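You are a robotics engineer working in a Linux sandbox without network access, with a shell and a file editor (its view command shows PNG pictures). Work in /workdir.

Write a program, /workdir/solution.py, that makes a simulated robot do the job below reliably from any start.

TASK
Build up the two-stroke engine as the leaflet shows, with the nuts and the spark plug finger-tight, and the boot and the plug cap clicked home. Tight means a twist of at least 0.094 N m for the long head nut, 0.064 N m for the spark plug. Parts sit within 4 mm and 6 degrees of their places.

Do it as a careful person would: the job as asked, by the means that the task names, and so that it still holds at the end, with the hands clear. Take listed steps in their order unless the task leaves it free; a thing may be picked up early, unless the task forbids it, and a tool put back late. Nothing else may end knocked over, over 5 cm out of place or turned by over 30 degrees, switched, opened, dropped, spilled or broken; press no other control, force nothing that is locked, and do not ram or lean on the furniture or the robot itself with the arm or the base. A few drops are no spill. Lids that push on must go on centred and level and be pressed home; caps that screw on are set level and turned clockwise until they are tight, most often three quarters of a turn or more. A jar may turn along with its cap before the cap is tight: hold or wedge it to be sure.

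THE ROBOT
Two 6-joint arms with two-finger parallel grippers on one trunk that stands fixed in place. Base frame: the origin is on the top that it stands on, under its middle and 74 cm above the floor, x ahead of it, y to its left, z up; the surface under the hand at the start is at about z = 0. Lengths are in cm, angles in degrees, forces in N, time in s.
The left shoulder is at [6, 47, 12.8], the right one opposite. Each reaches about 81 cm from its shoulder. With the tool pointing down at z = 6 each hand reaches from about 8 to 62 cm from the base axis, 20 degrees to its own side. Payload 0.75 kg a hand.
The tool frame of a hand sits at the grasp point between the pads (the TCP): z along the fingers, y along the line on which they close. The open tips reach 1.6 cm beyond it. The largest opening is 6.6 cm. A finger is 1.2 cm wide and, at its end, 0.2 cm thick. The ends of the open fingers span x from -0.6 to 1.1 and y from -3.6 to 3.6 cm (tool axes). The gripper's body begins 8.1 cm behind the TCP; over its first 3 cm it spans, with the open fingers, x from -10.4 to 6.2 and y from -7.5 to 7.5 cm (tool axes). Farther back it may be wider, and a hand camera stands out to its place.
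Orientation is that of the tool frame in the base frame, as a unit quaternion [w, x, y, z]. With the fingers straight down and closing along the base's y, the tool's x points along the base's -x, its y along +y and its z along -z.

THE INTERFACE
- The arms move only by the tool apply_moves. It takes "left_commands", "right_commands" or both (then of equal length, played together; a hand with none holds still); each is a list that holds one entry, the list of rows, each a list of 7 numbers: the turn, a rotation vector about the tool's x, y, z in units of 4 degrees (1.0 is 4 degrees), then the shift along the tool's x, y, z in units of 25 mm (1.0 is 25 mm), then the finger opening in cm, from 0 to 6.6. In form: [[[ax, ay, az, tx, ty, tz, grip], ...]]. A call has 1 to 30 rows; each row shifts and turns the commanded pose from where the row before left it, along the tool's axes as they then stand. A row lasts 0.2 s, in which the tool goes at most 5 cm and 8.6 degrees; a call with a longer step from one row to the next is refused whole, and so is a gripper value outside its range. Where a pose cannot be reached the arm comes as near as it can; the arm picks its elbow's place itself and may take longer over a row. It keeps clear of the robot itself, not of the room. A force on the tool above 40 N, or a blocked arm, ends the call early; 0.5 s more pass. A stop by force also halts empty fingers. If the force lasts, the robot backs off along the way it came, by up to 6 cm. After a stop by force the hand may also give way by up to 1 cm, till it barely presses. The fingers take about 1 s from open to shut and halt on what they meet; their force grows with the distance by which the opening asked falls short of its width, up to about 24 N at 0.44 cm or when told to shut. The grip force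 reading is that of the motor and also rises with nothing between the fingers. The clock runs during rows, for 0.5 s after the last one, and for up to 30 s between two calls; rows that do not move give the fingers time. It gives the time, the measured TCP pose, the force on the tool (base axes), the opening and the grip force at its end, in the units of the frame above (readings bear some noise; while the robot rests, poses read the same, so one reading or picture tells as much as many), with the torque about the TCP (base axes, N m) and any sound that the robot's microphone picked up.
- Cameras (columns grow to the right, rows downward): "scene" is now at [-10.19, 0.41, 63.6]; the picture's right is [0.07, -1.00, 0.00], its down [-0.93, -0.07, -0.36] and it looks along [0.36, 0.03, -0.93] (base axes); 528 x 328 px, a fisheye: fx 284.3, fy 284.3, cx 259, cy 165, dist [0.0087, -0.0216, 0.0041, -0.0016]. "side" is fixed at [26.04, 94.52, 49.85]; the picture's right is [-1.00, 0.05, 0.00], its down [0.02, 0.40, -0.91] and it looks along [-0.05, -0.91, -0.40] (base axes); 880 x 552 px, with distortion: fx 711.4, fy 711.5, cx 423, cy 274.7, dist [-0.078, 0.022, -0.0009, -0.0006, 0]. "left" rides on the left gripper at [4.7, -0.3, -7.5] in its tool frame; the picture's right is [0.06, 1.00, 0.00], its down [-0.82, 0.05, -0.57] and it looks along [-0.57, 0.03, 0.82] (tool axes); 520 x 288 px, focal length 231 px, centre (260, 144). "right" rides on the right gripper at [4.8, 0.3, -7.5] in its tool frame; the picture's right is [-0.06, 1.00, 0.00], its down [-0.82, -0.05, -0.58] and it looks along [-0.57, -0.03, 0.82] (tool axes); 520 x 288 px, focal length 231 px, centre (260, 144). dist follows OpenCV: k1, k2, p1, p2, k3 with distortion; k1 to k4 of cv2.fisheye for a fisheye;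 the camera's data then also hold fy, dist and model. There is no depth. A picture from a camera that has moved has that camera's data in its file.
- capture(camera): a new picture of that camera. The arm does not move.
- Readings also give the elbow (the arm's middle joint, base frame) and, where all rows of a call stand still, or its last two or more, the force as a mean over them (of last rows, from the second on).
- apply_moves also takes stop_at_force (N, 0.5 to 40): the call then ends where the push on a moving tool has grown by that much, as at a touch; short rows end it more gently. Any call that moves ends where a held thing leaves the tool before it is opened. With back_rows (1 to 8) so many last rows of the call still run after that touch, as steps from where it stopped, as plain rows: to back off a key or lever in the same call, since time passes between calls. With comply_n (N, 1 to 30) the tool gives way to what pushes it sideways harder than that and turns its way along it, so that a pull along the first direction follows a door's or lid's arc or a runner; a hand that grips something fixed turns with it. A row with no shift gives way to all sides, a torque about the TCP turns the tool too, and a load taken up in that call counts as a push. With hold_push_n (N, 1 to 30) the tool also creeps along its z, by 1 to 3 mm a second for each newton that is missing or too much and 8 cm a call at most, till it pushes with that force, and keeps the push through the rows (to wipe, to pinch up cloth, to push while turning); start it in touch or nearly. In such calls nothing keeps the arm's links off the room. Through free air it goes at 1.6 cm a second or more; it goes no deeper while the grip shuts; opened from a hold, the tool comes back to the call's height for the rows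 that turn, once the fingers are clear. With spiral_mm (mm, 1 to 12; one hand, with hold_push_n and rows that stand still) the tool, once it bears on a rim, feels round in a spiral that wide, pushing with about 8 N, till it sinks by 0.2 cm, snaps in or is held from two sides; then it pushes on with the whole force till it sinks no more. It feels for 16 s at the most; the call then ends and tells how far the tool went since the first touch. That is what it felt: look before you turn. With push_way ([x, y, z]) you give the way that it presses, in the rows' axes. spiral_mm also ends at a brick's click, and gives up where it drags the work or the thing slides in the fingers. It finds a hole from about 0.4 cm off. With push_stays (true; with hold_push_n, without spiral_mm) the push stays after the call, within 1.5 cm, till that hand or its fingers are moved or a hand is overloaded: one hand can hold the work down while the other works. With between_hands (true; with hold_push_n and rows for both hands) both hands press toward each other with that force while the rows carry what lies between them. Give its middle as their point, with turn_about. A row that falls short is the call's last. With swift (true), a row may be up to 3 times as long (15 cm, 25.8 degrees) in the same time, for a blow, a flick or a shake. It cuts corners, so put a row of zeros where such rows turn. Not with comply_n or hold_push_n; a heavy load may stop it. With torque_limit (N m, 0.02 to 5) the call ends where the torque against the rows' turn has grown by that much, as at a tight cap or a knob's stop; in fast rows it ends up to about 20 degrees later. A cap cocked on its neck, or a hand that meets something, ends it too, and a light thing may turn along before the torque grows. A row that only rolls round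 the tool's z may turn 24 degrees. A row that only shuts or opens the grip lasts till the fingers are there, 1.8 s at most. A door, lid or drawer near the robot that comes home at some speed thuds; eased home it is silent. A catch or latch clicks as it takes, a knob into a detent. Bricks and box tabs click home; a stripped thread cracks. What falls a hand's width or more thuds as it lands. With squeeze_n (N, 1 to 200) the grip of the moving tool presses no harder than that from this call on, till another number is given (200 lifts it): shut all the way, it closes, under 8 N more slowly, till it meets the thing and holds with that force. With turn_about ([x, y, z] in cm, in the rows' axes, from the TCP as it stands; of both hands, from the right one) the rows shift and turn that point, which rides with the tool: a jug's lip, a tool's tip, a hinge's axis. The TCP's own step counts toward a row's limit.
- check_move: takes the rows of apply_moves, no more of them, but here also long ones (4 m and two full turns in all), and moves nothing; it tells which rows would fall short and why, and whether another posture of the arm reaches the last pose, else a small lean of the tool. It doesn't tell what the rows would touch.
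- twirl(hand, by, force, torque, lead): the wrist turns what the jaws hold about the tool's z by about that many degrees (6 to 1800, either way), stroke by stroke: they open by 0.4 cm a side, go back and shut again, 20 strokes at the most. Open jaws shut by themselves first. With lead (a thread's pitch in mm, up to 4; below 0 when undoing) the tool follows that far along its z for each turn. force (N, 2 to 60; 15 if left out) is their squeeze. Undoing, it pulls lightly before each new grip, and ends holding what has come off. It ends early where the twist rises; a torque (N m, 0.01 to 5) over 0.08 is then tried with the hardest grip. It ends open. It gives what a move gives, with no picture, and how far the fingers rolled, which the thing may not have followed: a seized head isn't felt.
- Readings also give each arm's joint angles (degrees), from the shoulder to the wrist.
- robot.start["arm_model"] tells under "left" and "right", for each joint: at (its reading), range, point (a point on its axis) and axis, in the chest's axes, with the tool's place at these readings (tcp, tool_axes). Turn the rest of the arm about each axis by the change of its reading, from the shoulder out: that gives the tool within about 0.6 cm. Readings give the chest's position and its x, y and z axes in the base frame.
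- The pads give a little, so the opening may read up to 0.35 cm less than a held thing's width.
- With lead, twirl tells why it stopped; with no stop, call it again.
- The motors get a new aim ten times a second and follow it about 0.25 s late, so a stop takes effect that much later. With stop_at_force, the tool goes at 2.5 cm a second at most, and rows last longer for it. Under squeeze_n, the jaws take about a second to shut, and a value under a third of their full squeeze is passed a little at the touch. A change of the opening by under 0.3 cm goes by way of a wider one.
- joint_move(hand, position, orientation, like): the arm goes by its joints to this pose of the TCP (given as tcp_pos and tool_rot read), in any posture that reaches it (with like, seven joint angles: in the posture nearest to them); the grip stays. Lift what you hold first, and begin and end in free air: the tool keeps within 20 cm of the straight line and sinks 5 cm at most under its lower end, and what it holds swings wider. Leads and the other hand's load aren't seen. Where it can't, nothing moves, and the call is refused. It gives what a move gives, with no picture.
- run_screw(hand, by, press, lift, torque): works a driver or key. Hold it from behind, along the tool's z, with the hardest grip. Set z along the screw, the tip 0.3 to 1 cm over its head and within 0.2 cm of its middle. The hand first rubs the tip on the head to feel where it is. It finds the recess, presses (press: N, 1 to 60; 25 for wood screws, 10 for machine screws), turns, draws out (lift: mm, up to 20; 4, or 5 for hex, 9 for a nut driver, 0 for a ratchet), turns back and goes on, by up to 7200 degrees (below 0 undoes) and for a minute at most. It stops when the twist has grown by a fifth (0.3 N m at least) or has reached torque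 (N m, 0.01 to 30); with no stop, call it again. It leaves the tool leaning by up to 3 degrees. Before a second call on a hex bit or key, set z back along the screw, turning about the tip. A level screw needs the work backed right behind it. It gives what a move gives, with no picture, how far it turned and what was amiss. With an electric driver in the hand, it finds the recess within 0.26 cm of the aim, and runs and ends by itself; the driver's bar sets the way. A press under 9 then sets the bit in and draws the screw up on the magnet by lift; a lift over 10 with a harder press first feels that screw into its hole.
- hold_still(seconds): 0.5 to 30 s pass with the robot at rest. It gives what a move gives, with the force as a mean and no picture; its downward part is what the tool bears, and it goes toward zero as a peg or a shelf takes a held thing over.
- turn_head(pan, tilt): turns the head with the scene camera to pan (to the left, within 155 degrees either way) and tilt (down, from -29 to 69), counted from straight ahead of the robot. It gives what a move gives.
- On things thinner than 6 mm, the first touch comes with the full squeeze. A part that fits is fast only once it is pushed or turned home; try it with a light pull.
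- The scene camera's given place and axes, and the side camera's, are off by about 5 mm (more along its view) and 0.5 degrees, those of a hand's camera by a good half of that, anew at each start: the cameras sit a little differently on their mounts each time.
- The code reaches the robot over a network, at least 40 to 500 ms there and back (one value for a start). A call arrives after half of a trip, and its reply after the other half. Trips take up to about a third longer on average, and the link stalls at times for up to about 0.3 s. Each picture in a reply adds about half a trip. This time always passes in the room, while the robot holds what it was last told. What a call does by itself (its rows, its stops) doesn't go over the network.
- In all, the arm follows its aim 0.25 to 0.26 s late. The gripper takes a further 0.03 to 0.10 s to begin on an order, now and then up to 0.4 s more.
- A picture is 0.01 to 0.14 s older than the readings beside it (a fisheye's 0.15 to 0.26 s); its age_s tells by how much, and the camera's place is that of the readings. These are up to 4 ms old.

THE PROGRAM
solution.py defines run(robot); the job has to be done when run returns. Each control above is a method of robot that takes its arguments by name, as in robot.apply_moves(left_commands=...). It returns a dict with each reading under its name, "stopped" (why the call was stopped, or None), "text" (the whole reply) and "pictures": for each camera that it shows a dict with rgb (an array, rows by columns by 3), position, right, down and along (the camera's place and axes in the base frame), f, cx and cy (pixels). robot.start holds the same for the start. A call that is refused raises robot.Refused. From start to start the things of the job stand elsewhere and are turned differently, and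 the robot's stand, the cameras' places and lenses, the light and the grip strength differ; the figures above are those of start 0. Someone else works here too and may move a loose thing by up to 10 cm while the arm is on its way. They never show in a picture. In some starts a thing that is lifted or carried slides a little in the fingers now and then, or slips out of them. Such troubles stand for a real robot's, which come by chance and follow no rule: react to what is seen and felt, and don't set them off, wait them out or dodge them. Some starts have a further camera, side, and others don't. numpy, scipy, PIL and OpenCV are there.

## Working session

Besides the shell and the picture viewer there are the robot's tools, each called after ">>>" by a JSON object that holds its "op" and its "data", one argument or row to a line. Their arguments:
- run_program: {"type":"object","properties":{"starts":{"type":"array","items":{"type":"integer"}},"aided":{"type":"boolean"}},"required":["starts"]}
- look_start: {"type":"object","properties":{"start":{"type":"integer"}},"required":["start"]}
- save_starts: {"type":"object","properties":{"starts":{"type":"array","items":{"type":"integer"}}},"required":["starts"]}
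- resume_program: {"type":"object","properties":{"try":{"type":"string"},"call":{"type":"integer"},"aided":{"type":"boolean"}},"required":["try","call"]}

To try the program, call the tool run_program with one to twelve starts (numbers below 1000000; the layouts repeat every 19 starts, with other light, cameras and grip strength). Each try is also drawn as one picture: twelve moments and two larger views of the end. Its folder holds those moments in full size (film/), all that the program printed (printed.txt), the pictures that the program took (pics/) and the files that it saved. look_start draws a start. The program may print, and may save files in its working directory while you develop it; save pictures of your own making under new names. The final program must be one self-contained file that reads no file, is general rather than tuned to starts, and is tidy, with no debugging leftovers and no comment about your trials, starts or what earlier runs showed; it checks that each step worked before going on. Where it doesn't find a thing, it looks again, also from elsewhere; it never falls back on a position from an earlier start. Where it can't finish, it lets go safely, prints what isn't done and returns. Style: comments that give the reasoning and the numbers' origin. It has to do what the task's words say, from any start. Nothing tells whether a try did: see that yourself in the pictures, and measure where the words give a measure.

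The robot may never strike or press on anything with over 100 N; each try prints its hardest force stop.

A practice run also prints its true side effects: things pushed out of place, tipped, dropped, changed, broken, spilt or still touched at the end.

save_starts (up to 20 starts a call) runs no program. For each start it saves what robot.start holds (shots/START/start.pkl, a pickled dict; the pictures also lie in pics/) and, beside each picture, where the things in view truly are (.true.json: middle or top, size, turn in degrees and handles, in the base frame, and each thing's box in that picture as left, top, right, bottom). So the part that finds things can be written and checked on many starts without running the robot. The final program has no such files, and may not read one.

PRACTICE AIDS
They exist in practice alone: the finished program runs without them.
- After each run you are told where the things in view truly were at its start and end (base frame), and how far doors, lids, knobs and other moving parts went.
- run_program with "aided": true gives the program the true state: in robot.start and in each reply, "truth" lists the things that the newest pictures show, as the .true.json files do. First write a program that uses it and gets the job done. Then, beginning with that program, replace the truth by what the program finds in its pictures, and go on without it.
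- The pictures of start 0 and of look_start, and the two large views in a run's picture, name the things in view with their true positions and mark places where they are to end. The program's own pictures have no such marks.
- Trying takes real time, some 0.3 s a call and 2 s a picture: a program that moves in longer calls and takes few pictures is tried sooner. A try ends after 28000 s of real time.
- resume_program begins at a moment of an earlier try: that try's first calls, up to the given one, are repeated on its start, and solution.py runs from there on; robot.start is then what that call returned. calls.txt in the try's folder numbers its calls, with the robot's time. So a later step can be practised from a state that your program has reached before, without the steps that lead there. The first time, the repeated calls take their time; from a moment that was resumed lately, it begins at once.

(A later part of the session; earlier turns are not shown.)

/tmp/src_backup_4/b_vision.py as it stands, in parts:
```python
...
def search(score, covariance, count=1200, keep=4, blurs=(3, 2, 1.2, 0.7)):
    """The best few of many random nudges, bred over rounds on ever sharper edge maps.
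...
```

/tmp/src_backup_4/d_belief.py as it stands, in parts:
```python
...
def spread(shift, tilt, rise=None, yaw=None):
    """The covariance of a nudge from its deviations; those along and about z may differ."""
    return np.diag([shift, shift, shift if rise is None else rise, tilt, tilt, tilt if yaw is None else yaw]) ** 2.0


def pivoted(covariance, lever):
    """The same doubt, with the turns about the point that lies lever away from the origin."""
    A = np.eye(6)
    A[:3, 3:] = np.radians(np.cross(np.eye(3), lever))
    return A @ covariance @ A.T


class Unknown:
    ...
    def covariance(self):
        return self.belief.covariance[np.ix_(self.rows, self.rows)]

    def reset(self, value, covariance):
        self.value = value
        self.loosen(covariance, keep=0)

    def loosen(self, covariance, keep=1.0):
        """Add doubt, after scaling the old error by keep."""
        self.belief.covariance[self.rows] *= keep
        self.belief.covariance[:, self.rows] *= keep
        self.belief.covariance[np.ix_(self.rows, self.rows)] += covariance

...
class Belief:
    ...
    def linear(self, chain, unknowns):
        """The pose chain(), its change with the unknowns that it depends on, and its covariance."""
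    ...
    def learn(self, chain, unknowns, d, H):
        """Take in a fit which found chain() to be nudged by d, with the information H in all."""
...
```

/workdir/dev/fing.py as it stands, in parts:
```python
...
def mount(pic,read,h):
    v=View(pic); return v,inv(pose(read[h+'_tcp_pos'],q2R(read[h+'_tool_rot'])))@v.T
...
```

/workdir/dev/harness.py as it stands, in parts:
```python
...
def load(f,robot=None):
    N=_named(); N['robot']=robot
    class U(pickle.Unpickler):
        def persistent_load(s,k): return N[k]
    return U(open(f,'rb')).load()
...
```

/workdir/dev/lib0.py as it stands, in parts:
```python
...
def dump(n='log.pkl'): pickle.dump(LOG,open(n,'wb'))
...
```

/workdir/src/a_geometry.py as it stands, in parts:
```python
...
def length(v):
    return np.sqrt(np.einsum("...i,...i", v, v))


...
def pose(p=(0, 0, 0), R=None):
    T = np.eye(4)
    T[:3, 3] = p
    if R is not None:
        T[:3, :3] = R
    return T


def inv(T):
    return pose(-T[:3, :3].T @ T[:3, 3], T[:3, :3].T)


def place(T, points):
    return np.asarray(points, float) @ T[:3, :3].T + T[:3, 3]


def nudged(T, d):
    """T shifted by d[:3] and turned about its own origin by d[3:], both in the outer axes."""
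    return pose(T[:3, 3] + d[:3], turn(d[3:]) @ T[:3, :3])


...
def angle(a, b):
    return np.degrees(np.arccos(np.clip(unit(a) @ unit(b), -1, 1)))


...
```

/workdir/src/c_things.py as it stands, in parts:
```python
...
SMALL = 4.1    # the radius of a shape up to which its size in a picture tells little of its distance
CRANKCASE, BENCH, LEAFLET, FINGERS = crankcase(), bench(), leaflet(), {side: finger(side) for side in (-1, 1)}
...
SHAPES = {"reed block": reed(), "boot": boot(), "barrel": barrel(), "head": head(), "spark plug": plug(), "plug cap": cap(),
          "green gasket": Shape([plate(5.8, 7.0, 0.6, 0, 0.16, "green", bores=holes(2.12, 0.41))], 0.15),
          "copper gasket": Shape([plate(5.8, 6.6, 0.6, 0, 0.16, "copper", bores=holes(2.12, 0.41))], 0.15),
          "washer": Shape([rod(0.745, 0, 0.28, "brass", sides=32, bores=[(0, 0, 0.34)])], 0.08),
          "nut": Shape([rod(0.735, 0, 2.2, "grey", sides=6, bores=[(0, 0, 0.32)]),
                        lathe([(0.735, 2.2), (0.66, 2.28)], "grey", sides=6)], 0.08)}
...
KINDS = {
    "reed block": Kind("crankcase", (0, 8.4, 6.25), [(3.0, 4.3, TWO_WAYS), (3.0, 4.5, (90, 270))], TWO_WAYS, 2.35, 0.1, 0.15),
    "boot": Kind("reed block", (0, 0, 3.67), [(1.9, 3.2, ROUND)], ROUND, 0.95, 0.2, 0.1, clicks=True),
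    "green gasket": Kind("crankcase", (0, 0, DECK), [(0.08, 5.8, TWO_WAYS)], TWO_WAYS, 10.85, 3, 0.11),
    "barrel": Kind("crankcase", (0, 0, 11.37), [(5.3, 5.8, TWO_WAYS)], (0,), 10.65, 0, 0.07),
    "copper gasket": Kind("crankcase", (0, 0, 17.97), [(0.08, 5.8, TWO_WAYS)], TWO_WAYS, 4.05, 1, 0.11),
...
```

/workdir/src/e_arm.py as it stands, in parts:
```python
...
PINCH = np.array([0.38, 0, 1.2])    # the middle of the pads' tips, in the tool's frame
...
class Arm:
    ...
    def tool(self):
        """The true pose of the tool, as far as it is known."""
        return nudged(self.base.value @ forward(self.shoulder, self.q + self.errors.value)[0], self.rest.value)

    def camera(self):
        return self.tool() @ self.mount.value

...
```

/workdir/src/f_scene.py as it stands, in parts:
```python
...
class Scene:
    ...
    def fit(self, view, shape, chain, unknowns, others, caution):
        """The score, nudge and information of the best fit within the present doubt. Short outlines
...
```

```bash
cd /workdir; cat > dev/x9.py <<'EOF'
# replay of in-hand looks with other slacks
import os; os.environ['OMP_NUM_THREADS']=os.environ['OPENBLAS_NUM_THREADS']='1'
exec(open('dev/show.py').read().split("if __name__")[0]); cv2.setNumThreads(1)
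say=lambda *a:None
R=pickle.load(open('dev/x7.pkl','rb')); R=[r for r in R if r['name'] in sys.argv[2].split(',') or sys.argv[2]=='all']
def variant(V,sc,arm,p,v,first,down0):
    def jaw(side): return inv(arm.mount.value)@pose((0,side*arm.width/2,0))
    seen=lambda: inv(arm.mount.value)@p.value
    others=[(FINGERS[s],jaw(s)) for s in FINGERS]+[(t.shape,inv(arm.camera())@t.T) for t in sc.things if t is not p]
    down=arm.tool()[2,:3]*(1,0,1)
    if V['old']: S=np.diag([0.3,0.03,0.35,1,5,1.5])**2
    else:
        l=V['lat1'] if first else V['lat']; S=np.diag([l,.02,l,.7,V['rot1'] if first else V['rot'],1])**2
        S[:3,:3]+=V['v']**2*(np.outer(down,down)+np.outer(down0,down0))/2
    S=pivoted(S,PINCH-p.value[:3,3]); S[3:,3:]+=np.outer(*[p.value[:3,2]]*2)*100*(len(KINDS[p.name].turns)>2)
    p.loosen(spread(.005,.01))
    def chain(): return nudged(seen(),sc.seeming.value)
    line=np.r_[place(seen(),p.shape.middle),0,0,0]; line*=0.8*length(line)/(v.f[0]*p.shape.radius)*(p.shape.radius<SMALL)
    sc.seeming.reset(np.zeros(6),np.outer(line,line)); U=[p,arm.mount,sc.seeming]
    score,d,H=sc.fit(v,p.shape,chain,U,others,20); before=sc.belief.covariance.copy(); p.loosen(S)
    j=sc.fit(v,p.shape,chain,U,others,0); chi=0 if j[1] is None else j[1]@np.linalg.inv(sc.belief.linear(chain,U)[2])@j[1]
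    s0=score
    if j[0]-V['pen']*chi>max(score+V['gain'],.25): score,d,H=j; J=1
    else: sc.belief.covariance=before; J=0
    if score>.25: sc.belief.learn(chain,U,d,H)
    return s0,j[0],chi,J,down
VAR={'old':dict(old=1,pen=0,gain=.05),'a':dict(old=0,lat1=.2,lat=.05,rot1=6,rot=4,v=.45,pen=.012,gain=.04),'b':dict(old=0,lat1=.12,lat=.03,rot1=5,rot=3,v=.5,pen=.02,gain=.04)}
V=VAR[sys.argv[1]]; out=[]
for (run,ep),g in itertools.groupby(R,lambda r:(r['run'],r['ep'])):
    state=None
    for r in list(g)[:7]:
        sc,arm,a,k,v=load(f"runs/{run}/dbg/pre{r['n']}.pkl"); p=arm.load; p.shape=SHAPES[p.name]
        if state: p.reset(state[0],state[1]+(spread(.02,.3) if r['cnt']==3 else spread(.03,1) if r['cnt']>3 else 0))
        s0,s1,chi,J,down=variant(V,sc,arm,p,v,not state,state[2] if state else arm.tool()[2,:3]*(1,0,1)); state=(p.value,p.covariance,down)
        if r['true'] is not None:
            T=r['tool']@p.value; out.append((run,r['n'],r['cnt'],p.name,place(T,r['middle'])-r['true'],angle(T[:3,2],Z)-r['tilt'],s0,s1,chi,J))
pickle.dump(out,open(f'dev/x9_{sys.argv[1]}.pkl','wb'))
EOF
time (python dev/x9.py old all & python dev/x9.py a all; wait); cat > dev/x10.py <<'EOF'
import pickle,sys,numpy as np
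np.set_printoptions(suppress=True,precision=2,linewidth=200)
D={k:pickle.load(open(f'dev/x9_{k}.pkl','rb')) for k in sys.argv[1:]}
for k,o in D.items():
    print(k,len(o))
    for name in sorted({r[3] for r in o}):
        e=np.array([r[4] for r in o if r[3]==name and r[2]>1]); t=np.abs([r[5] for r in o if r[3]==name and r[2]>1]); h=np.hypot(*e[:,:2].T)
        print(f'  {name:14s} n={len(e)} lat med {np.median(h):.2f} >.3: {(h>.3).sum()}  z med {np.median(e[:,2]):.2f} >.3: {(abs(e[:,2])>.3).sum()} tilt>4: {(t>4).sum()} jumps {sum(r[9] for r in o if r[3]==name)}')
bad=lambda r:np.hypot(*r[4][:2])>.33 or abs(r[4][2])>.33 or abs(r[5])>4.5
for rs in zip(*D.values()):
    if any(map(bad,rs)) and '73' not in rs[0][0] and rs[0][3]!='barrel': print(rs[0][0][2:],*rs[0][1:4],*[f'| {r[4]} t{r[5]:.0f} s{r[6]:.2f}>{r[7]:.2f} c{r[8]:.0f} J{r[9]}'.replace('  ',' ') for r in rs])
EOF
python dev/x10.py old a
```

```text
old 959
  barrel         n=41 lat med 0.07 >.3: 4  z med 0.07 >.3: 0 tilt>4: 0 jumps 1
  boot           n=36 lat med 0.05 >.3: 0  z med 0.12 >.3: 0 tilt>4: 0 jumps 0
  copper gasket  n=36 lat med 0.04 >.3: 0  z med 0.09 >.3: 0 tilt>4: 0 jumps 1
  green gasket   n=36 lat med 0.06 >.3: 0  z med 0.06 >.3: 0 tilt>4: 0 jumps 0
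  head           n=36 lat med 0.07 >.3: 0  z med 0.04 >.3: 0 tilt>4: 0 jumps 1
  nut            n=173 lat med 0.08 >.3: 22  z med 0.04 >.3: 21 tilt>4: 12 jumps 42
  plug cap       n=28 lat med 0.07 >.3: 0  z med 0.20 >.3: 1 tilt>4: 0 jumps 0
  reed block     n=80 lat med 0.06 >.3: 4  z med 0.03 >.3: 4 tilt>4: 6 jumps 16
  spark plug     n=43 lat med 0.06 >.3: 3  z med 0.09 >.3: 1 tilt>4: 2 jumps 7
  washer         n=145 lat med 0.06 >.3: 0  z med 0.04 >.3: 1 tilt>4: 1 jumps 4
a 959
  barrel         n=41 lat med 0.07 >.3: 4  z med 0.07 >.3: 0 tilt>4: 0 jumps 1
  boot           n=36 lat med 0.05 >.3: 0  z med 0.12 >.3: 0 tilt>4: 0 jumps 0
  copper gasket  n=36 lat med 0.04 >.3: 0  z med 0.09 >.3: 0 tilt>4: 0 jumps 1
  green gasket   n=36 lat med 0.06 >.3: 0  z med 0.06 >.3: 0 tilt>4: 0 jumps 0
  head           n=36 lat med 0.07 >.3: 0  z med 0.04 >.3: 0 tilt>4: 0 jumps 1
  nut            n=173 lat med 0.07 >.3: 7  z med 0.04 >.3: 9 tilt>4: 7 jumps 27
  plug cap       n=28 lat med 0.07 >.3: 0  z med 0.20 >.3: 1 tilt>4: 0 jumps 0
  reed block     n=80 lat med 0.07 >.3: 7  z med 0.05 >.3: 7 tilt>4: 21 jumps 7
  spark plug     n=43 lat med 0.06 >.3: 0  z med 0.09 >.3: 0 tilt>4: 0 jumps 3
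  washer         n=145 lat med 0.06 >.3: 0  z med 0.04 >.3: 1 tilt>4: 0 jumps 2
6_start70 590 1 nut | [ 0.02 -0.38 0.07] t1 s0.42>0.43 c1 J0 | [ 0.02 -0.38 0.07] t1 s0.42>0.43 c1 J0
6_start74 563 3 nut | [ 0.4  0.27 -0.13] t-0 s0.29>0.35 c5 J1 | [-0.02 0.09 -0.06] t0 s0.30>0.31 c1 J0
6_start74 575 4 nut | [ 0.37 0.26 -0.08] t-0 s0.22>0.26 c3 J0 | [-0.01 0.04 0.06] t0 s0.25>0.28 c0 J0
6_start74 582 5 nut | [ 0.22 0.29 -0.05] t2 s0.38>0.34 c6 J0 | [-0.06 0.05 0.04] t-0 s0.40>0.40 c0 J0
7_start77 531 2 nut | [-0.09 -0.03 -0.1 ] t6 s0.13>0.49 c13 J1 | [-0.2  0.08 -0.37] t1 s0.12>0.50 c12 J1
7_start79 268 2 washer | [-0.07 -0.  -0.03] t5 s0.79>0.85 c1 J1 | [-0.1  0.02 0.03] t0 s0.79>0.84 c1 J0
7_start79 682 2 nut | [ 0.28 0.23 -0.52] t-1 s0.25>0.38 c7 J1 | [-0.16 -0.02 0.01] t-2 s0.25>0.29 c1 J0
7_start79 684 3 nut | [ 0.2  0.33 -0.14] t2 s0.14>0.29 c2 J1 | [-0.12 0.  0.06] t-0 s0.23>0.24 c1 J0
7_start79 692 4 nut | [ 0.6  0.5 -0.16] t2 s0.22>0.29 c7 J1 | [-0.11 0.02 0.05] t-0 s0.28>0.29 c0 J0
7_start79 704 5 nut | [ 0.74 0.66 -0.58] t4 s0.17>0.37 c2 J1 | [-0.07 0.02 0.06] t0 s0.27>0.27 c0 J0
7_start79 716 6 nut | [ 0.68 0.68 -0.64] t4 s0.48>0.48 c3 J0 | [-0.14 -0.01 0.12] t-0 s0.38>0.38 c0 J0
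7_start79 727 7 nut | [ 0.86 0.64 -0.7 ] t2 s0.39>0.41 c7 J0 | [-0.05 0.05 0.1 ] t0 s0.37>0.37 c0 J0
7_start79 885 1 nut | [ 0.25 -0.55 -0.04] t-93 s0.10>0.31 c18 J1 | [-0.29 0.5  0.66] t-91 s0.10>0.18 c3 J0
7_start79 888 2 nut | [-0.34 0.41 -0.34] t-90 s0.21>0.27 c2 J1 | [ 0.24 -0.58 0.88] t-89 s-0.00>0.09 c7 J0
7_start79 890 3 nut | [-0.35 0.45 -0.34] t-92 s0.15>0.22 c1 J0 | [ 0.21 -0.57 0.86] t-89 s0.00>0.14 c7 J0
7_start79 901 4 nut | [-0.3  0.42 -0.36] t-97 s0.20>0.22 c0 J0 | [ 0.26 -0.61 0.83] t-94 s0.03>0.09 c10 J0
7_start79 912 5 nut | [-0.28 0.46 -0.41] t-98 s0.22>0.24 c1 J0 | [ 0.28 -0.56 0.79] t-95 s0.06>0.09 c5 J0
7_start79 923 6 nut | [-0.34 0.5 -0.41] t-98 s0.24>0.24 c1 J0 | [ 0.22 -0.53 0.78] t-95 s0.04>0.09 c6 J0
7_start79 935 7 nut | [-0.33 0.44 -0.42] t-102 s0.21>0.19 c0 J0 | [ 0.22 -0.59 0.78] t-99 s0.25>0.10 c9 J0
7_start81 423 4 nut | [ 0.02 -0.  0.08] t0 s0.44>0.54 c2 J1 | [-0.03 -0.05 0.13] t-6 s0.44>0.44 c2 J0
7_start84 355 2 nut | [ 1.14 0.22 -0.37] t2 s0.28>0.41 c16 J1 | [ 0.05 -0.07 -0. ] t-1 s0.28>0.34 c0 J1
7_start84 357 3 nut | [ 1.13 0.67 -1.35] t0 s0.34>0.56 c11 J1 | [-0.02 0.02 0.09] t0 s0.39>0.39 c0 J0
7_start84 368 4 nut | [ 1.24 0.52 -1.4 ] t-3 s0.60>0.59 c5 J0 | [ 0.  -0.03 0.09] t-0 s0.44>0.44 c0 J0
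7_start84 379 5 nut | [ 1.17 0.57 -1.59] t-4 s0.55>0.56 c3 J0 | [-0.06 0.01 0.05] t0 s0.38>0.38 c0 J0
7_start84 390 6 nut | [ 1.32 0.28 -2.37] t-5 s0.48>0.54 c8 J1 | [0.05 0.  0.13] t0 s0.35>0.35 c0 J0
7_start84 401 7 nut | [ 1.24 0.21 -2.62] t-6 s0.52>0.52 c4 J0 | [-0.02 -0.02 0.14] t0 s0.34>0.33 c0 J0
7_start87 603 2 spark plug | [-0.18 -0.3 -0.13] t9 s0.47>0.54 c5 J1 | [ 0.02 -0.06 0.12] t0 s0.47>0.49 c2 J0
7_start87 605 3 spark plug | [-0.37 -0.57 -0.24] t2 s0.34>0.45 c6 J1 | [ 0.02 -0.03 0.18] t1 s0.50>0.50 c1 J0
7_start87 615 4 spark plug | [-0.51 -0.74 -0.63] t-12 s0.30>0.37 c4 J1 | [-0.01 -0.1  0.11] t1 s0.61>0.60 c1 J0
7_start89 385 1 nut | [ 0.05 -0.05 0.63] t-1 s0.45>0.46 c1 J0 | [ 0.05 -0.05 0.63] t-1 s0.45>0.46 c1 J0
7_start89 388 2 nut | [-0.01 -0.09 0.48] t-1 s0.51>0.51 c2 J0 | [-0.01 -0.09 0.48] t-1 s0.51>0.50 c1 J0
7_start89 390 3 nut | [ 0.07 -0.1  0.47] t-1 s0.46>0.50 c0 J0 | [ 0.05 -0.12 0.31] t1 s0.46>0.52 c1 J1
7_start91 365 1 nut | [-0.13 0.19 -0.24] t6 s0.47>0.53 c2 J1 | [-0.05 0.09 -0.05] t1 s0.47>0.52 c2 J0
7_start91 370 3 nut | [-0.05 0.06 -0.2 ] t-6 s0.56>0.57 c0 J0 | [ 0.01 -0.07 -0.23] t1 s0.51>0.52 c1 J0
7_start91 470 1 nut | [-0.09 0.03 0.55] t0 s0.32>0.45 c6 J1 | [-0.03 0.  0.26] t0 s0.32>0.49 c4 J1
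7_start91 472 2 nut | [-0.08 0.01 0.51] t-1 s0.41>0.40 c2 J0 | [-0.03 0.07 0.2 ] t-1 s0.43>0.41 c1 J0
7_start91 474 3 nut | [-0.03 -0.05 0.42] t-1 s0.48>0.45 c1 J0 | [0.02 0.01 0.15] t0 s0.46>0.46 c1 J0
real	3m7.343s
user	5m54.887s
sys	0m2.567s
```

```bash
cd /workdir; python - <<'EOF'
import glob,re,numpy as np
P=[];A=[]
for f in sorted(glob.glob('runs/01[67]_*/log.txt')):
    cur=None
    for l in open(f):
        if '=====' in l: cur=l.split('=====')[1].split('(')[0].strip()
        m=re.search(r'pulled (\S+) (\S+)',l)
        if m: P.append((float(m[2]),float(m[1]),cur[0],f[9+5:-8]))
        m=re.search(r'aim (\d+) \[(.*)\]',l)
        if m: A.append((float(m[2].split()[2]),cur,f[5:-8],l.split()[0]))
print('plug',sorted((p[0],p[1]) for p in P if p[2]=='s'))
n=np.array([p[0] for p in P if p[2]=='n']); print('nut',np.histogram(n,np.arange(-.1,.7,.05)))
print([(p) for p in P if p[2]=='n' and .1<p[0]<.3])
z=np.array([a[0] for a in A]); print(np.histogram(z,np.arange(-.4,.7,.05))); print([a for a in A if a[0]>.2])
EOF
grep -n -A22 "^\[37[89] \|^\[38[0-3] " runs/017_start89/log.txt | cut -c1-150 | head -30
```

```text
plug [(-0.01, 0.45), (-0.01, 0.49), (-0.01, 0.67), (0.0, 0.47), (-0.0, 0.6), (0.0, 0.73), (0.01, 0.51), (0.01, 0.52), (0.01, 0.54), (0.01, 0.57), (0.01, 0.66), (0.02, 0.51), (0.02, 0.58), (0.02, 0.62), (0.04, 0.52), (0.22, 0.47), (0.3, 0.51)]
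nut (array([ 0,  5, 66,  0,  0,  0,  1,  1,  5,  3,  4,  3,  4,  9,  7]), array([-0.1 , -0.05,  0.  ,  0.05,  0.1 ,  0.15,  0.2 ,  0.25,  0.3 ,
        0.35,  0.4 ,  0.45,  0.5 ,  0.55,  0.6 ,  0.65]))
[(0.27, -0.55, 'n', '79'), (0.23, -0.51, 'n', '84')]
(array([  4,   2,   7,   1,   5,  23,  50, 100, 113,  92,  52,  29,  15,
         6,   1,   0,   2,   0,   0,   0,   0]), array([-4.00000000e-01, -3.50000000e-01, -3.00000000e-01, -2.50000000e-01,
       -2.00000000e-01, -1.50000000e-01, -1.00000000e-01, -5.00000000e-02,
       -1.11022302e-16,  5.00000000e-02,  1.00000000e-01,  1.50000000e-01,
        2.00000000e-01,  2.50000000e-01,  3.00000000e-01,  3.50000000e-01,
        4.00000000e-01,  4.50000000e-01,  5.00000000e-01,  5.50000000e-01,
        6.00000000e-01,  6.50000000e-01]))
[(0.21, 'spark plug', '016_start70', '[900'), (0.21, 'spark plug', '016_start70', '[918'), (0.23, 'spark plug', '016_start70', '[927'), (0.41, 'reed block', '016_start73', '[355'), (0.27, 'reed block', '016_start73', '[462'), (0.26, 'reed block', '016_start73', '[571'), (0.24, 'head', '016_start74', '[328'), (0.29, 'barrel', '016_start75', '[161'), (0.23, 'nut', '016_start75', '[472'), (0.29, 'barrel', '017_start77', '[224'), (0.28, 'head', '017_start79', '[222'), (0.31, 'nut', '017_start79', '[896'), (0.22, 'nut', '017_start79', '[918'), (0.22, 'nut', '017_start79', '[977'), (0.43, 'nut', '017_start81', '[361'), (0.24, 'washer', '017_start87', '[304'), (0.24, 'spark plug', '017_start87', '[621'), (0.28, 'nut', '017_start91', '[550')]
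245:[383 878s] width 1.24 32.7 of 1.29 [ 0.01 -0. 0.09 0.3 -0.34 0.13]
246-[385 881s] in hand 0.45 [ 21.15 -12.99 5.32] 0.7 [([20.8, -12.5, 4.7], 126.0, 2)] w 1.22
247-[385 881s] plan nut left [0.92] lean 20 final True [0. 2.52] 
248-[388 893s] in hand 0.51 [36.89 8.2 24.66] 0.7 [([36.5, 8.8, 24.2], 60.0, 2)] w 1.22
249-[390 896s] in hand 0.46 [36.97 8.39 23.96] 0.3 [([36.5, 9.0, 23.5], 60.0, 1)] w 1.22
250-[393 903s] aim 0 [-0.01 0.01 0.04 0.8 0.09 -0.51]
251-[394 904s] set on [-0.03 0.03 0.96 0.95 -0.12 -1.91]
252-[396 909s] pulled 0.95 -0.01
253-[400 916s] make_out nut 0.4 [37. 8.43 23.17] [([36.6, 9.0, 23.0], 18.0, 0)]
254-[400 916s] seated [-0.05 0.03 0.6 ] 0.1 0.0 [([36.6, 9.0, 23.0], 18.0, 0)]
255-[400 916s] ok True
256-[400 916s] screw nut left 0 -155 -485
257-[405 934s] turn True True 323 363 w 1.29 T [-0.02 0.08 0.11] [([36.6, 9.0, 22.9], 56.0, 0)]
258-[407 948s] turn True True 300 663 w 1.29 T [0.19 0.02 0.17] [([36.6, 9.0, 22.8], 116.0, 0)]
259-[409 960s] turn True True 300 963 w 1.26 T [-0.15 -0.02 0.12] [([36.6, 9.0, 22.8], 176.0, 0)]
260-[411 974s] turn True True 300 1263 w 1.28 T [ 0.1 -0.04 0.18] [([36.6, 9.0, 22.7], -124.0, 0)]
261-[413 988s] turn True True 300 1563 w 1.27 T [0.21 0.07 0.14] [([36.6, 9.0, 22.6], -64.0, 0)]
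262-[415 1001s] turn True True 300 1863 w 1.26 T [ 0.05 -0.01 0.1 ] [([36.6, 9.0, 22.5], -4.0, 0)]
263-[417 1012s] turn True True 147 2010 w 1.24 T [-0.25 -0.05 0.1 ] [([36.6, 9.0, 22.5], -151.0, 0)]
264-[419 1020s] turn False True 153 2163 w 1.23 T [-0.13 -0.03 0.23] [([36.6, 9.0, 22.4], 56.0, 0)]
265-[421 1030s]  stopped in row 6 (left hand): the torque grew by the amount asked; the commanded pose is now the measured one
266-[421 1030s] turn False False 17 2180 w 1.22 T [-0.18 -0.05 -0.13] [([36.6, 9.0, 22.4], 41.0, 0)]
267-[422 1032s]  stopped in row 4 (left hand): the torque grew by the amount asked; the commanded pose is now the measured one
```

```bash
cd /workdir; sed -n '/===== nut/,/===== spark/p' runs/017_start79/log.txt | grep -v "seed\|aim\|set on\|pulled\|in hand\|jumped" | awk '/turn True True/{c++; if(c>0 && $0!~/w 1\.[23]/) print; next} {print}' | cut -c1-170 | head -130
```

```text
[330 848s] ===== nut (2.1, 2.5) real 1453 ('MB', 247, 250)
[330 848s] plan nut right [2.48] lean 45 final True [3.89 2.79] 
[333 860s] make_out nut 0.0 [ 6.52 -28.67 1.17] 
[335 864s] make_out nut 0.02 [ 6.52 -28.67 1.17] 
[337 869s] make_out nut 0.01 [ 6.52 -28.67 1.17] 
[337 869s] MISHAP Trouble('it is not where it was') ['build_in', 'fetch', 'approach']
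[339 873s] plan nut right [2.98] lean 45 final True [3.69 2.79] 
[341 878s] make_out nut 0.68 [ 17.03 -32.17 1.16] [([16.9, -32.6, 1.2], -120.0, 0)]
[343 881s] make_out nut 0.69 [ 17.04 -32.16 1.17] [([16.9, -32.6, 1.2], -120.0, 0)]
[343 881s] nut end 0.95 105.143555 81.395996
[346 888s] width 1.24 20.7 of 1.29 [-0.06 -0.07 -0.04 -0.02 0.05 -0.08]
[348 891s] plan nut right [0.65] lean 46 final True [0. 2.54] 
[366 930s] make_out nut 0.5 [36.81 -0.72 23.17] [([36.6, -1.0, 23.0], -100.0, 0)]
[366 930s] seated [-0.08 -0. 0.58] 0.2 0.0 [([36.6, -1.0, 23.0], -100.0, 0)]
[366 930s] ok True
[366 930s] screw nut right -15 -145 -280
[405 1071s] turn False True 69 2078 w 1.26 T [-0.17 0.09 0.25] [([36.6, -1.0, 22.5], 22.0, 0)]
[407 1084s]  stopped in row 22 (right hand): the torque grew by the amount asked; the commanded pose is now the measured one
[407 1084s] turn False False 99 2177 w 1.24 T [-0.22 0.05 -0.26] [([36.6, -1.0, 22.4], -76.0, 0)]
[409 1092s] MISHAP Trouble('the jaws find nothing to turn') ['build_in', 'screw_home']
[415 1102s] make_out nut 0.34 [36.79 -0.82 22.6 ] [([36.6, -1.0, 22.4], -76.0, 0)]
[415 1102s] seated [-0.07 -0.11 0. ] 1.5 0.0 [([36.6, -1.0, 22.4], -76.0, 0)]
[415 1102s] seated [-0.07 -0.11 0. ] 1.5 0.0 [([36.6, -1.0, 22.4], -76.0, 0)]
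[415 1102s] seated [-0.07 -0.11 0. ] 1.5 0.0 [([36.6, -1.0, 22.4], -76.0, 0)]
[415 1102s] ok True
[415 1102s] screw nut right -15 -140 -285
[421 1116s] turn True True 87 87 w 1.44 T [-0.18 0.04 0.21] [([36.6, -1.0, 22.4], -76.0, 0)]
[423 1124s] turn True True 120 206 w 1.44 T [-0.06 0.01 0.3 ] [([36.6, -1.0, 22.4], -77.0, 0)]
[425 1132s] turn True True 120 327 w 1.45 T [-0.16 0.04 0.24] [([36.6, -1.0, 22.4], -77.0, 0)]
[427 1140s] turn True True 120 447 w 1.43 T [-0.01 -0.01 0.27] [([36.6, -1.0, 22.4], -78.0, 0)]
[429 1146s] turn True True 120 566 w 1.43 T [0.02 0.01 0.25] [([36.6, -1.0, 22.4], -78.0, 0)]
[431 1154s] turn True True 120 687 w 1.49 T [-0.21 0.04 0.2 ] [([36.6, -1.0, 22.4], -78.0, 0)]
[433 1161s] turn True True 120 807 w 1.47 T [-0.17 0.1 0.24] [([36.6, -1.0, 22.4], -79.0, 0)]
[435 1168s] turn True True 120 927 w 1.46 T [-0.23 0.17 0.21] [([36.6, -1.0, 22.4], -79.0, 0)]
[437 1175s] turn True True 120 1047 w 1.47 T [-0.26 0.19 0.21] [([36.6, -1.0, 22.4], -79.0, 0)]
[439 1182s] turn True True 120 1166 w 1.42 T [-0.04 -0.05 0.27] [([36.6, -1.0, 22.4], -79.0, 0)]
[441 1189s] turn True True 120 1287 w 1.45 T [-0.2 0.19 0.2 ] [([36.6, -1.0, 22.4], -80.0, 0)]
[443 1196s] turn True True 120 1406 w 1.45 T [0. 0.03 0.26] [([36.6, -1.0, 22.4], -80.0, 0)]
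[445 1203s] turn True True 120 1526 w 1.43 T [-0.08 0.03 0.23] [([36.6, -1.0, 22.4], -80.0, 0)]
[447 1210s] turn True True 120 1646 w 1.48 T [-0.33 0.15 0.19] [([36.6, -1.0, 22.4], -81.0, 0)]
[449 1218s] turn True True 120 1766 w 1.47 T [-0.34 0.14 0.24] [([36.6, -1.0, 22.4], -81.0, 0)]
[451 1224s] turn True True 120 1887 w 1.49 T [-0.27 0.17 0.21] [([36.6, -1.0, 22.4], -81.0, 0)]
[453 1231s] turn True True 120 2007 w 1.47 T [-0.28 0.12 0.22] [([36.6, -1.0, 22.4], -81.0, 0)]
[455 1239s]  stopped in row 12 (right hand): the torque grew by the amount asked; the commanded pose is now the measured one
[455 1239s] turn False False 42 2049 w 1.26 T [ 0.06 -0.15 -0.17] [([36.6, -1.0, 22.4], -82.0, 0)]
[456 1240s]  stopped in row 4 (right hand): the torque grew by the amount asked; the commanded pose is now the measured one
[456 1240s] turn False False 1 2050 w 1.26 T [ 0.16 -0.1 -0.08] [([36.6, -1.0, 22.4], -83.0, 0)]
[460 1246s] make_out nut 0.52 [36.83 -0.76 22.57] [([36.6, -1.0, 22.4], -83.0, 0)]
[460 1246s] tight 2050 [-0.05 -0.06 -0.04] [([36.6, -1.0, 22.4], -83.0, 0)]
[460 1246s] checkpoint 10
[460 1246s] ===== nut (-2.1, -2.5) real 2540 ('MB', 247, 250)
[463 1256s] look_into 0.4726215754272835 [ 50.53 -16.54 0.56] [-1. 0.02 -0.01] [([50.3, -16.7, 0.7], 89.0, 90)]
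[463 1256s] nut end 0.78 24.423828 31.953125
[463 1256s] plan nut right [5.35] lean 45 final True [3.89 2.59] 
[465 1265s] make_out nut 0.46 [ 50.51 -16.58 0.59] [([50.3, -16.7, 0.7], 89.0, 90)]
[467 1268s] make_out nut 0.54 [ 50.49 -16.59 0.61] [([50.3, -16.7, 0.7], 89.0, 90)]
[467 1268s] nut end 0.9 17.058105 25.07129
[467 1268s] plan nut right [11.48] lean 80 final True [3.89 2.79] 
[470 1279s] make_out nut 0.58 [ 50.46 -16.57 0.62] [([50.3, -16.7, 0.7], 89.0, 90)]
[472 1282s] make_out nut 0.54 [ 50.46 -16.57 0.61] [([50.3, -16.7, 0.7], 89.0, 90)]
[472 1282s] nut end 0.51 27.080078 28.843262
[475 1290s] width 1.42 21.0 of 1.49 [-0.04 0.01 -0.06 0.25 -0.25 0. ]
[477 1293s] plan nut right [7.56] lean 80 final True [0. 2.72] 
[478 1298s]  heard: thud | stopped in row 11 (right hand): the held thing left the tool; the commanded pose is now the measured one
[478 1298s] MISHAP Trouble('the right arm stopped: stopped in row 11 (right hand): the held thing left the tool; the commanded pose is now the measured one') ['build_in',
[484 1313s] look_into -0.10767199501937606 [48. 13.79 1.03] [ 0.98 0.18 -0.04] 
[486 1320s] look_into -0.010410554451271448 [48. 13.79 1.03] [ 0.98 0.18 -0.04] 
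[488 1326s] look_into 0.019556708617615652 [48. 13.79 1.03] [ 0.98 0.18 -0.04] 
[490 1330s] look_into -0.04008350365051834 [48. 13.79 1.03] [ 0.98 0.18 -0.04] 
[490 1330s] plan nut left [39.8 43.34] lean 85 final True [2.69 2.59] 
[493 1360s] make_out nut 0.19 [48. 13.79 1.03] 
[495 1364s] make_out nut 0.21 [48. 13.79 1.03] 
[497 1367s] make_out nut 0.21 [48. 13.79 1.03] 
[497 1367s] MISHAP Trouble('it is not where it was') ['build_in', 'fetch', 'approach']
[514 1412s] look_into 0.590584216953412 [ 43.68 -12.68 1.59] [-0.87 0.48 0.05] [([43.5, -13.0, 1.6], -120.0, 90)]
[514 1412s] nut end -0.79 35.643555 38.032715
[514 1412s] plan nut right [6.55] lean 50 final True [3.89 2.59] 
[516 1415s] make_out nut 0.52 [ 43.7 -12.7 1.57] [([43.5, -13.0, 1.6], -120.0, 90)]
[518 1419s] make_out nut 0.47 [ 43.68 -12.69 1.54] [([43.5, -13.0, 1.6], -120.0, 90)]
[518 1419s] nut end 0.85 35.106445 34.538086
[521 1426s] width 1.4 21.3 of 1.49 [ 0.01 0.02 -0.03 -0.1 -0.11 0.36]
[523 1430s] plan nut right [1.01] lean 48 final True [0. 2.7] 
[536 1460s] make_out nut 0.56 [32.67 -5.66 23.07] [([32.4, -6.0, 23.0], -59.0, 0)]
[536 1460s] seated [-0.07 -0.03 0.58] 0.1 0.0 [([32.4, -6.0, 23.0], -59.0, 0)]
[536 1460s] ok True
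[536 1460s] screw nut right 0 -45 -380
[555 1559s] turn False True 154 2163 w 1.25 T [0.29 0.06 0.26] [([32.4, -5.9, 22.4], -19.0, 0)]
[557 1568s]  stopped in row 4 (right hand): the torque grew by the amount asked; the commanded pose is now the measured one
[557 1568s] turn False False 11 2174 w 1.26 T [-0.22 0.21 -0.19] [([32.4, -5.9, 22.4], -30.0, 0)]
[558 1573s] turn False True 29 2204 w 1.4 T [-0.04 0.16 0.33] [([32.4, -5.9, 22.4], -43.0, 0)]
[560 1588s] turn False True 259 2463 w 1.42 T [-0.02 -0.02 0.22] [([32.4, -5.9, 22.4], -46.0, 0)]
[562 1600s]  stopped in row 10 (right hand): the torque grew by the amount asked; the commanded pose is now the measured one
[562 1600s] turn False False 37 2500 w 1.25 T [-0.06 -0.01 -0.09] [([32.4, -5.9, 22.4], -46.0, 0)]
[563 1605s]  stopped in row 15 (right hand): the held thing left the tool; the commanded pose is now the measured one
[563 1605s] MISHAP Trouble('the right arm stopped: stopped in row 15 (right hand): the held thing left the tool; the commanded pose is now the measured one') ['build_in',
[569 1616s] make_out nut 0.34 [32.65 -5.75 22.63] [([32.4, -5.9, 22.4], -47.0, 0)]
[569 1616s] seated [-0.06 -0.12 0.14] 1.3 0.0 [([32.4, -5.9, 22.4], -47.0, 0)]
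[569 1616s] ok True
[569 1616s] screw nut right 0 -45 -380
[576 1646s] MISHAP Trouble('the jaws find nothing to turn') ['build_in', 'screw_home']
[581 1656s] make_out nut 0.29 [32.66 -5.67 22.47] [([32.5, -5.9, 22.4], -49.0, 0)]
[583 1660s] make_out nut 0.4 [32.66 -5.66 22.47] [([32.5, -5.9, 22.4], -49.0, 0)]
[583 1660s] seated [-0.03 -0.03 -0.03] 3.0 0.0 [([32.5, -5.9, 22.4], -49.0, 0)]
[583 1660s] seated [-0.03 -0.03 -0.03] 3.0 0.0 [([32.5, -5.9, 22.4], -49.0, 0)]
[583 1660s] seated [-0.03 -0.03 -0.03] 3.0 0.0 [([32.5, -5.9, 22.4], -49.0, 0)]
[583 1660s] ok True
[583 1660s] screw nut right 0 -45 -380
[589 1677s]  stopped in row 8 (right hand): the torque grew by the amount asked; the commanded pose is now the measured one
[589 1677s] turn True False 122 122 w 1.08 T [ 0.11 -0.14 -0.15] [([32.5, -5.9, 22.4], -49.0, 0)]
[590 1680s]  stopped in row 4 (right hand): the torque grew by the amount asked; the commanded pose is now the measured one
[590 1680s] MISHAP Trouble('the jaws find nothing to turn') ['build_in', 'screw_home']
[596 1690s] make_out nut 0.28 [32.68 -5.66 22.51] [([32.5, -5.9, 22.4], -49.0, 0)]
[598 1694s] make_out nut 0.35 [32.68 -5.66 22.51] [([32.5, -5.9, 22.4], -49.0, 0)]
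[598 1694s] seated [ 0.01 -0.01 0. ] 3.1 0.0 [([32.5, -5.9, 22.4], -49.0, 0)]
[598 1694s] seated [ 0.01 -0.01 0. ] 3.1 0.0 [([32.5, -5.9, 22.4], -49.0, 0)]
[598 1694s] seated [ 0.01 -0.01 0. ] 3.1 0.0 [([32.5, -5.9, 22.4], -49.0, 0)]
[598 1694s] ok True
[598 1694s] screw nut right 0 -45 -380
[602 1708s]  stopped in row 10 (right hand): the held thing left the tool; the commanded pose is now the measured one
[602 1708s] MISHAP Trouble('the right arm stopped: stopped in row 10 (right hand): the held thing left the tool; the commanded pose is now the measured one') ['build_in',
[608 1718s] make_out nut 0.18 [32.67 -5.65 22.51] [([32.4, -5.9, 22.4], -49.0, 0)]
[610 1723s] make_out nut 0.42 [32.67 -5.66 22.51] [([32.4, -5.9, 22.4], -49.0, 0)]
[610 1723s] seated [ 0.02 -0. -0. ] 3.2 0.0 [([32.4, -5.9, 22.4], -49.0, 0)]
[610 1723s] seated [ 0.02 -0. -0. ] 3.2 0.0 [([32.4, -5.9, 22.4], -49.0, 0)]
[610 1723s] seated [ 0.02 -0. -0. ] 3.2 0.0 [([32.4, -5.9, 22.4], -49.0, 0)]
[610 1723s] ok True
[610 1723s] screw nut right -8 -45 -380
[615 1743s] turn True True 329 329 w 1.4 T [ 0.05 -0.12 0.21] [([32.4, -5.9, 22.4], -49.0, 0)]
[621 1779s] turn True True 300 1229 w 1.47 T [ 0.08 -0.08 0.19] [([32.4, -5.9, 22.4], -49.0, 0)]
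[623 1790s] turn True True 300 1529 w 1.46 T [ 0.17 -0.06 0.2 ] [([32.4, -5.9, 22.4], -49.0, 0)]
```

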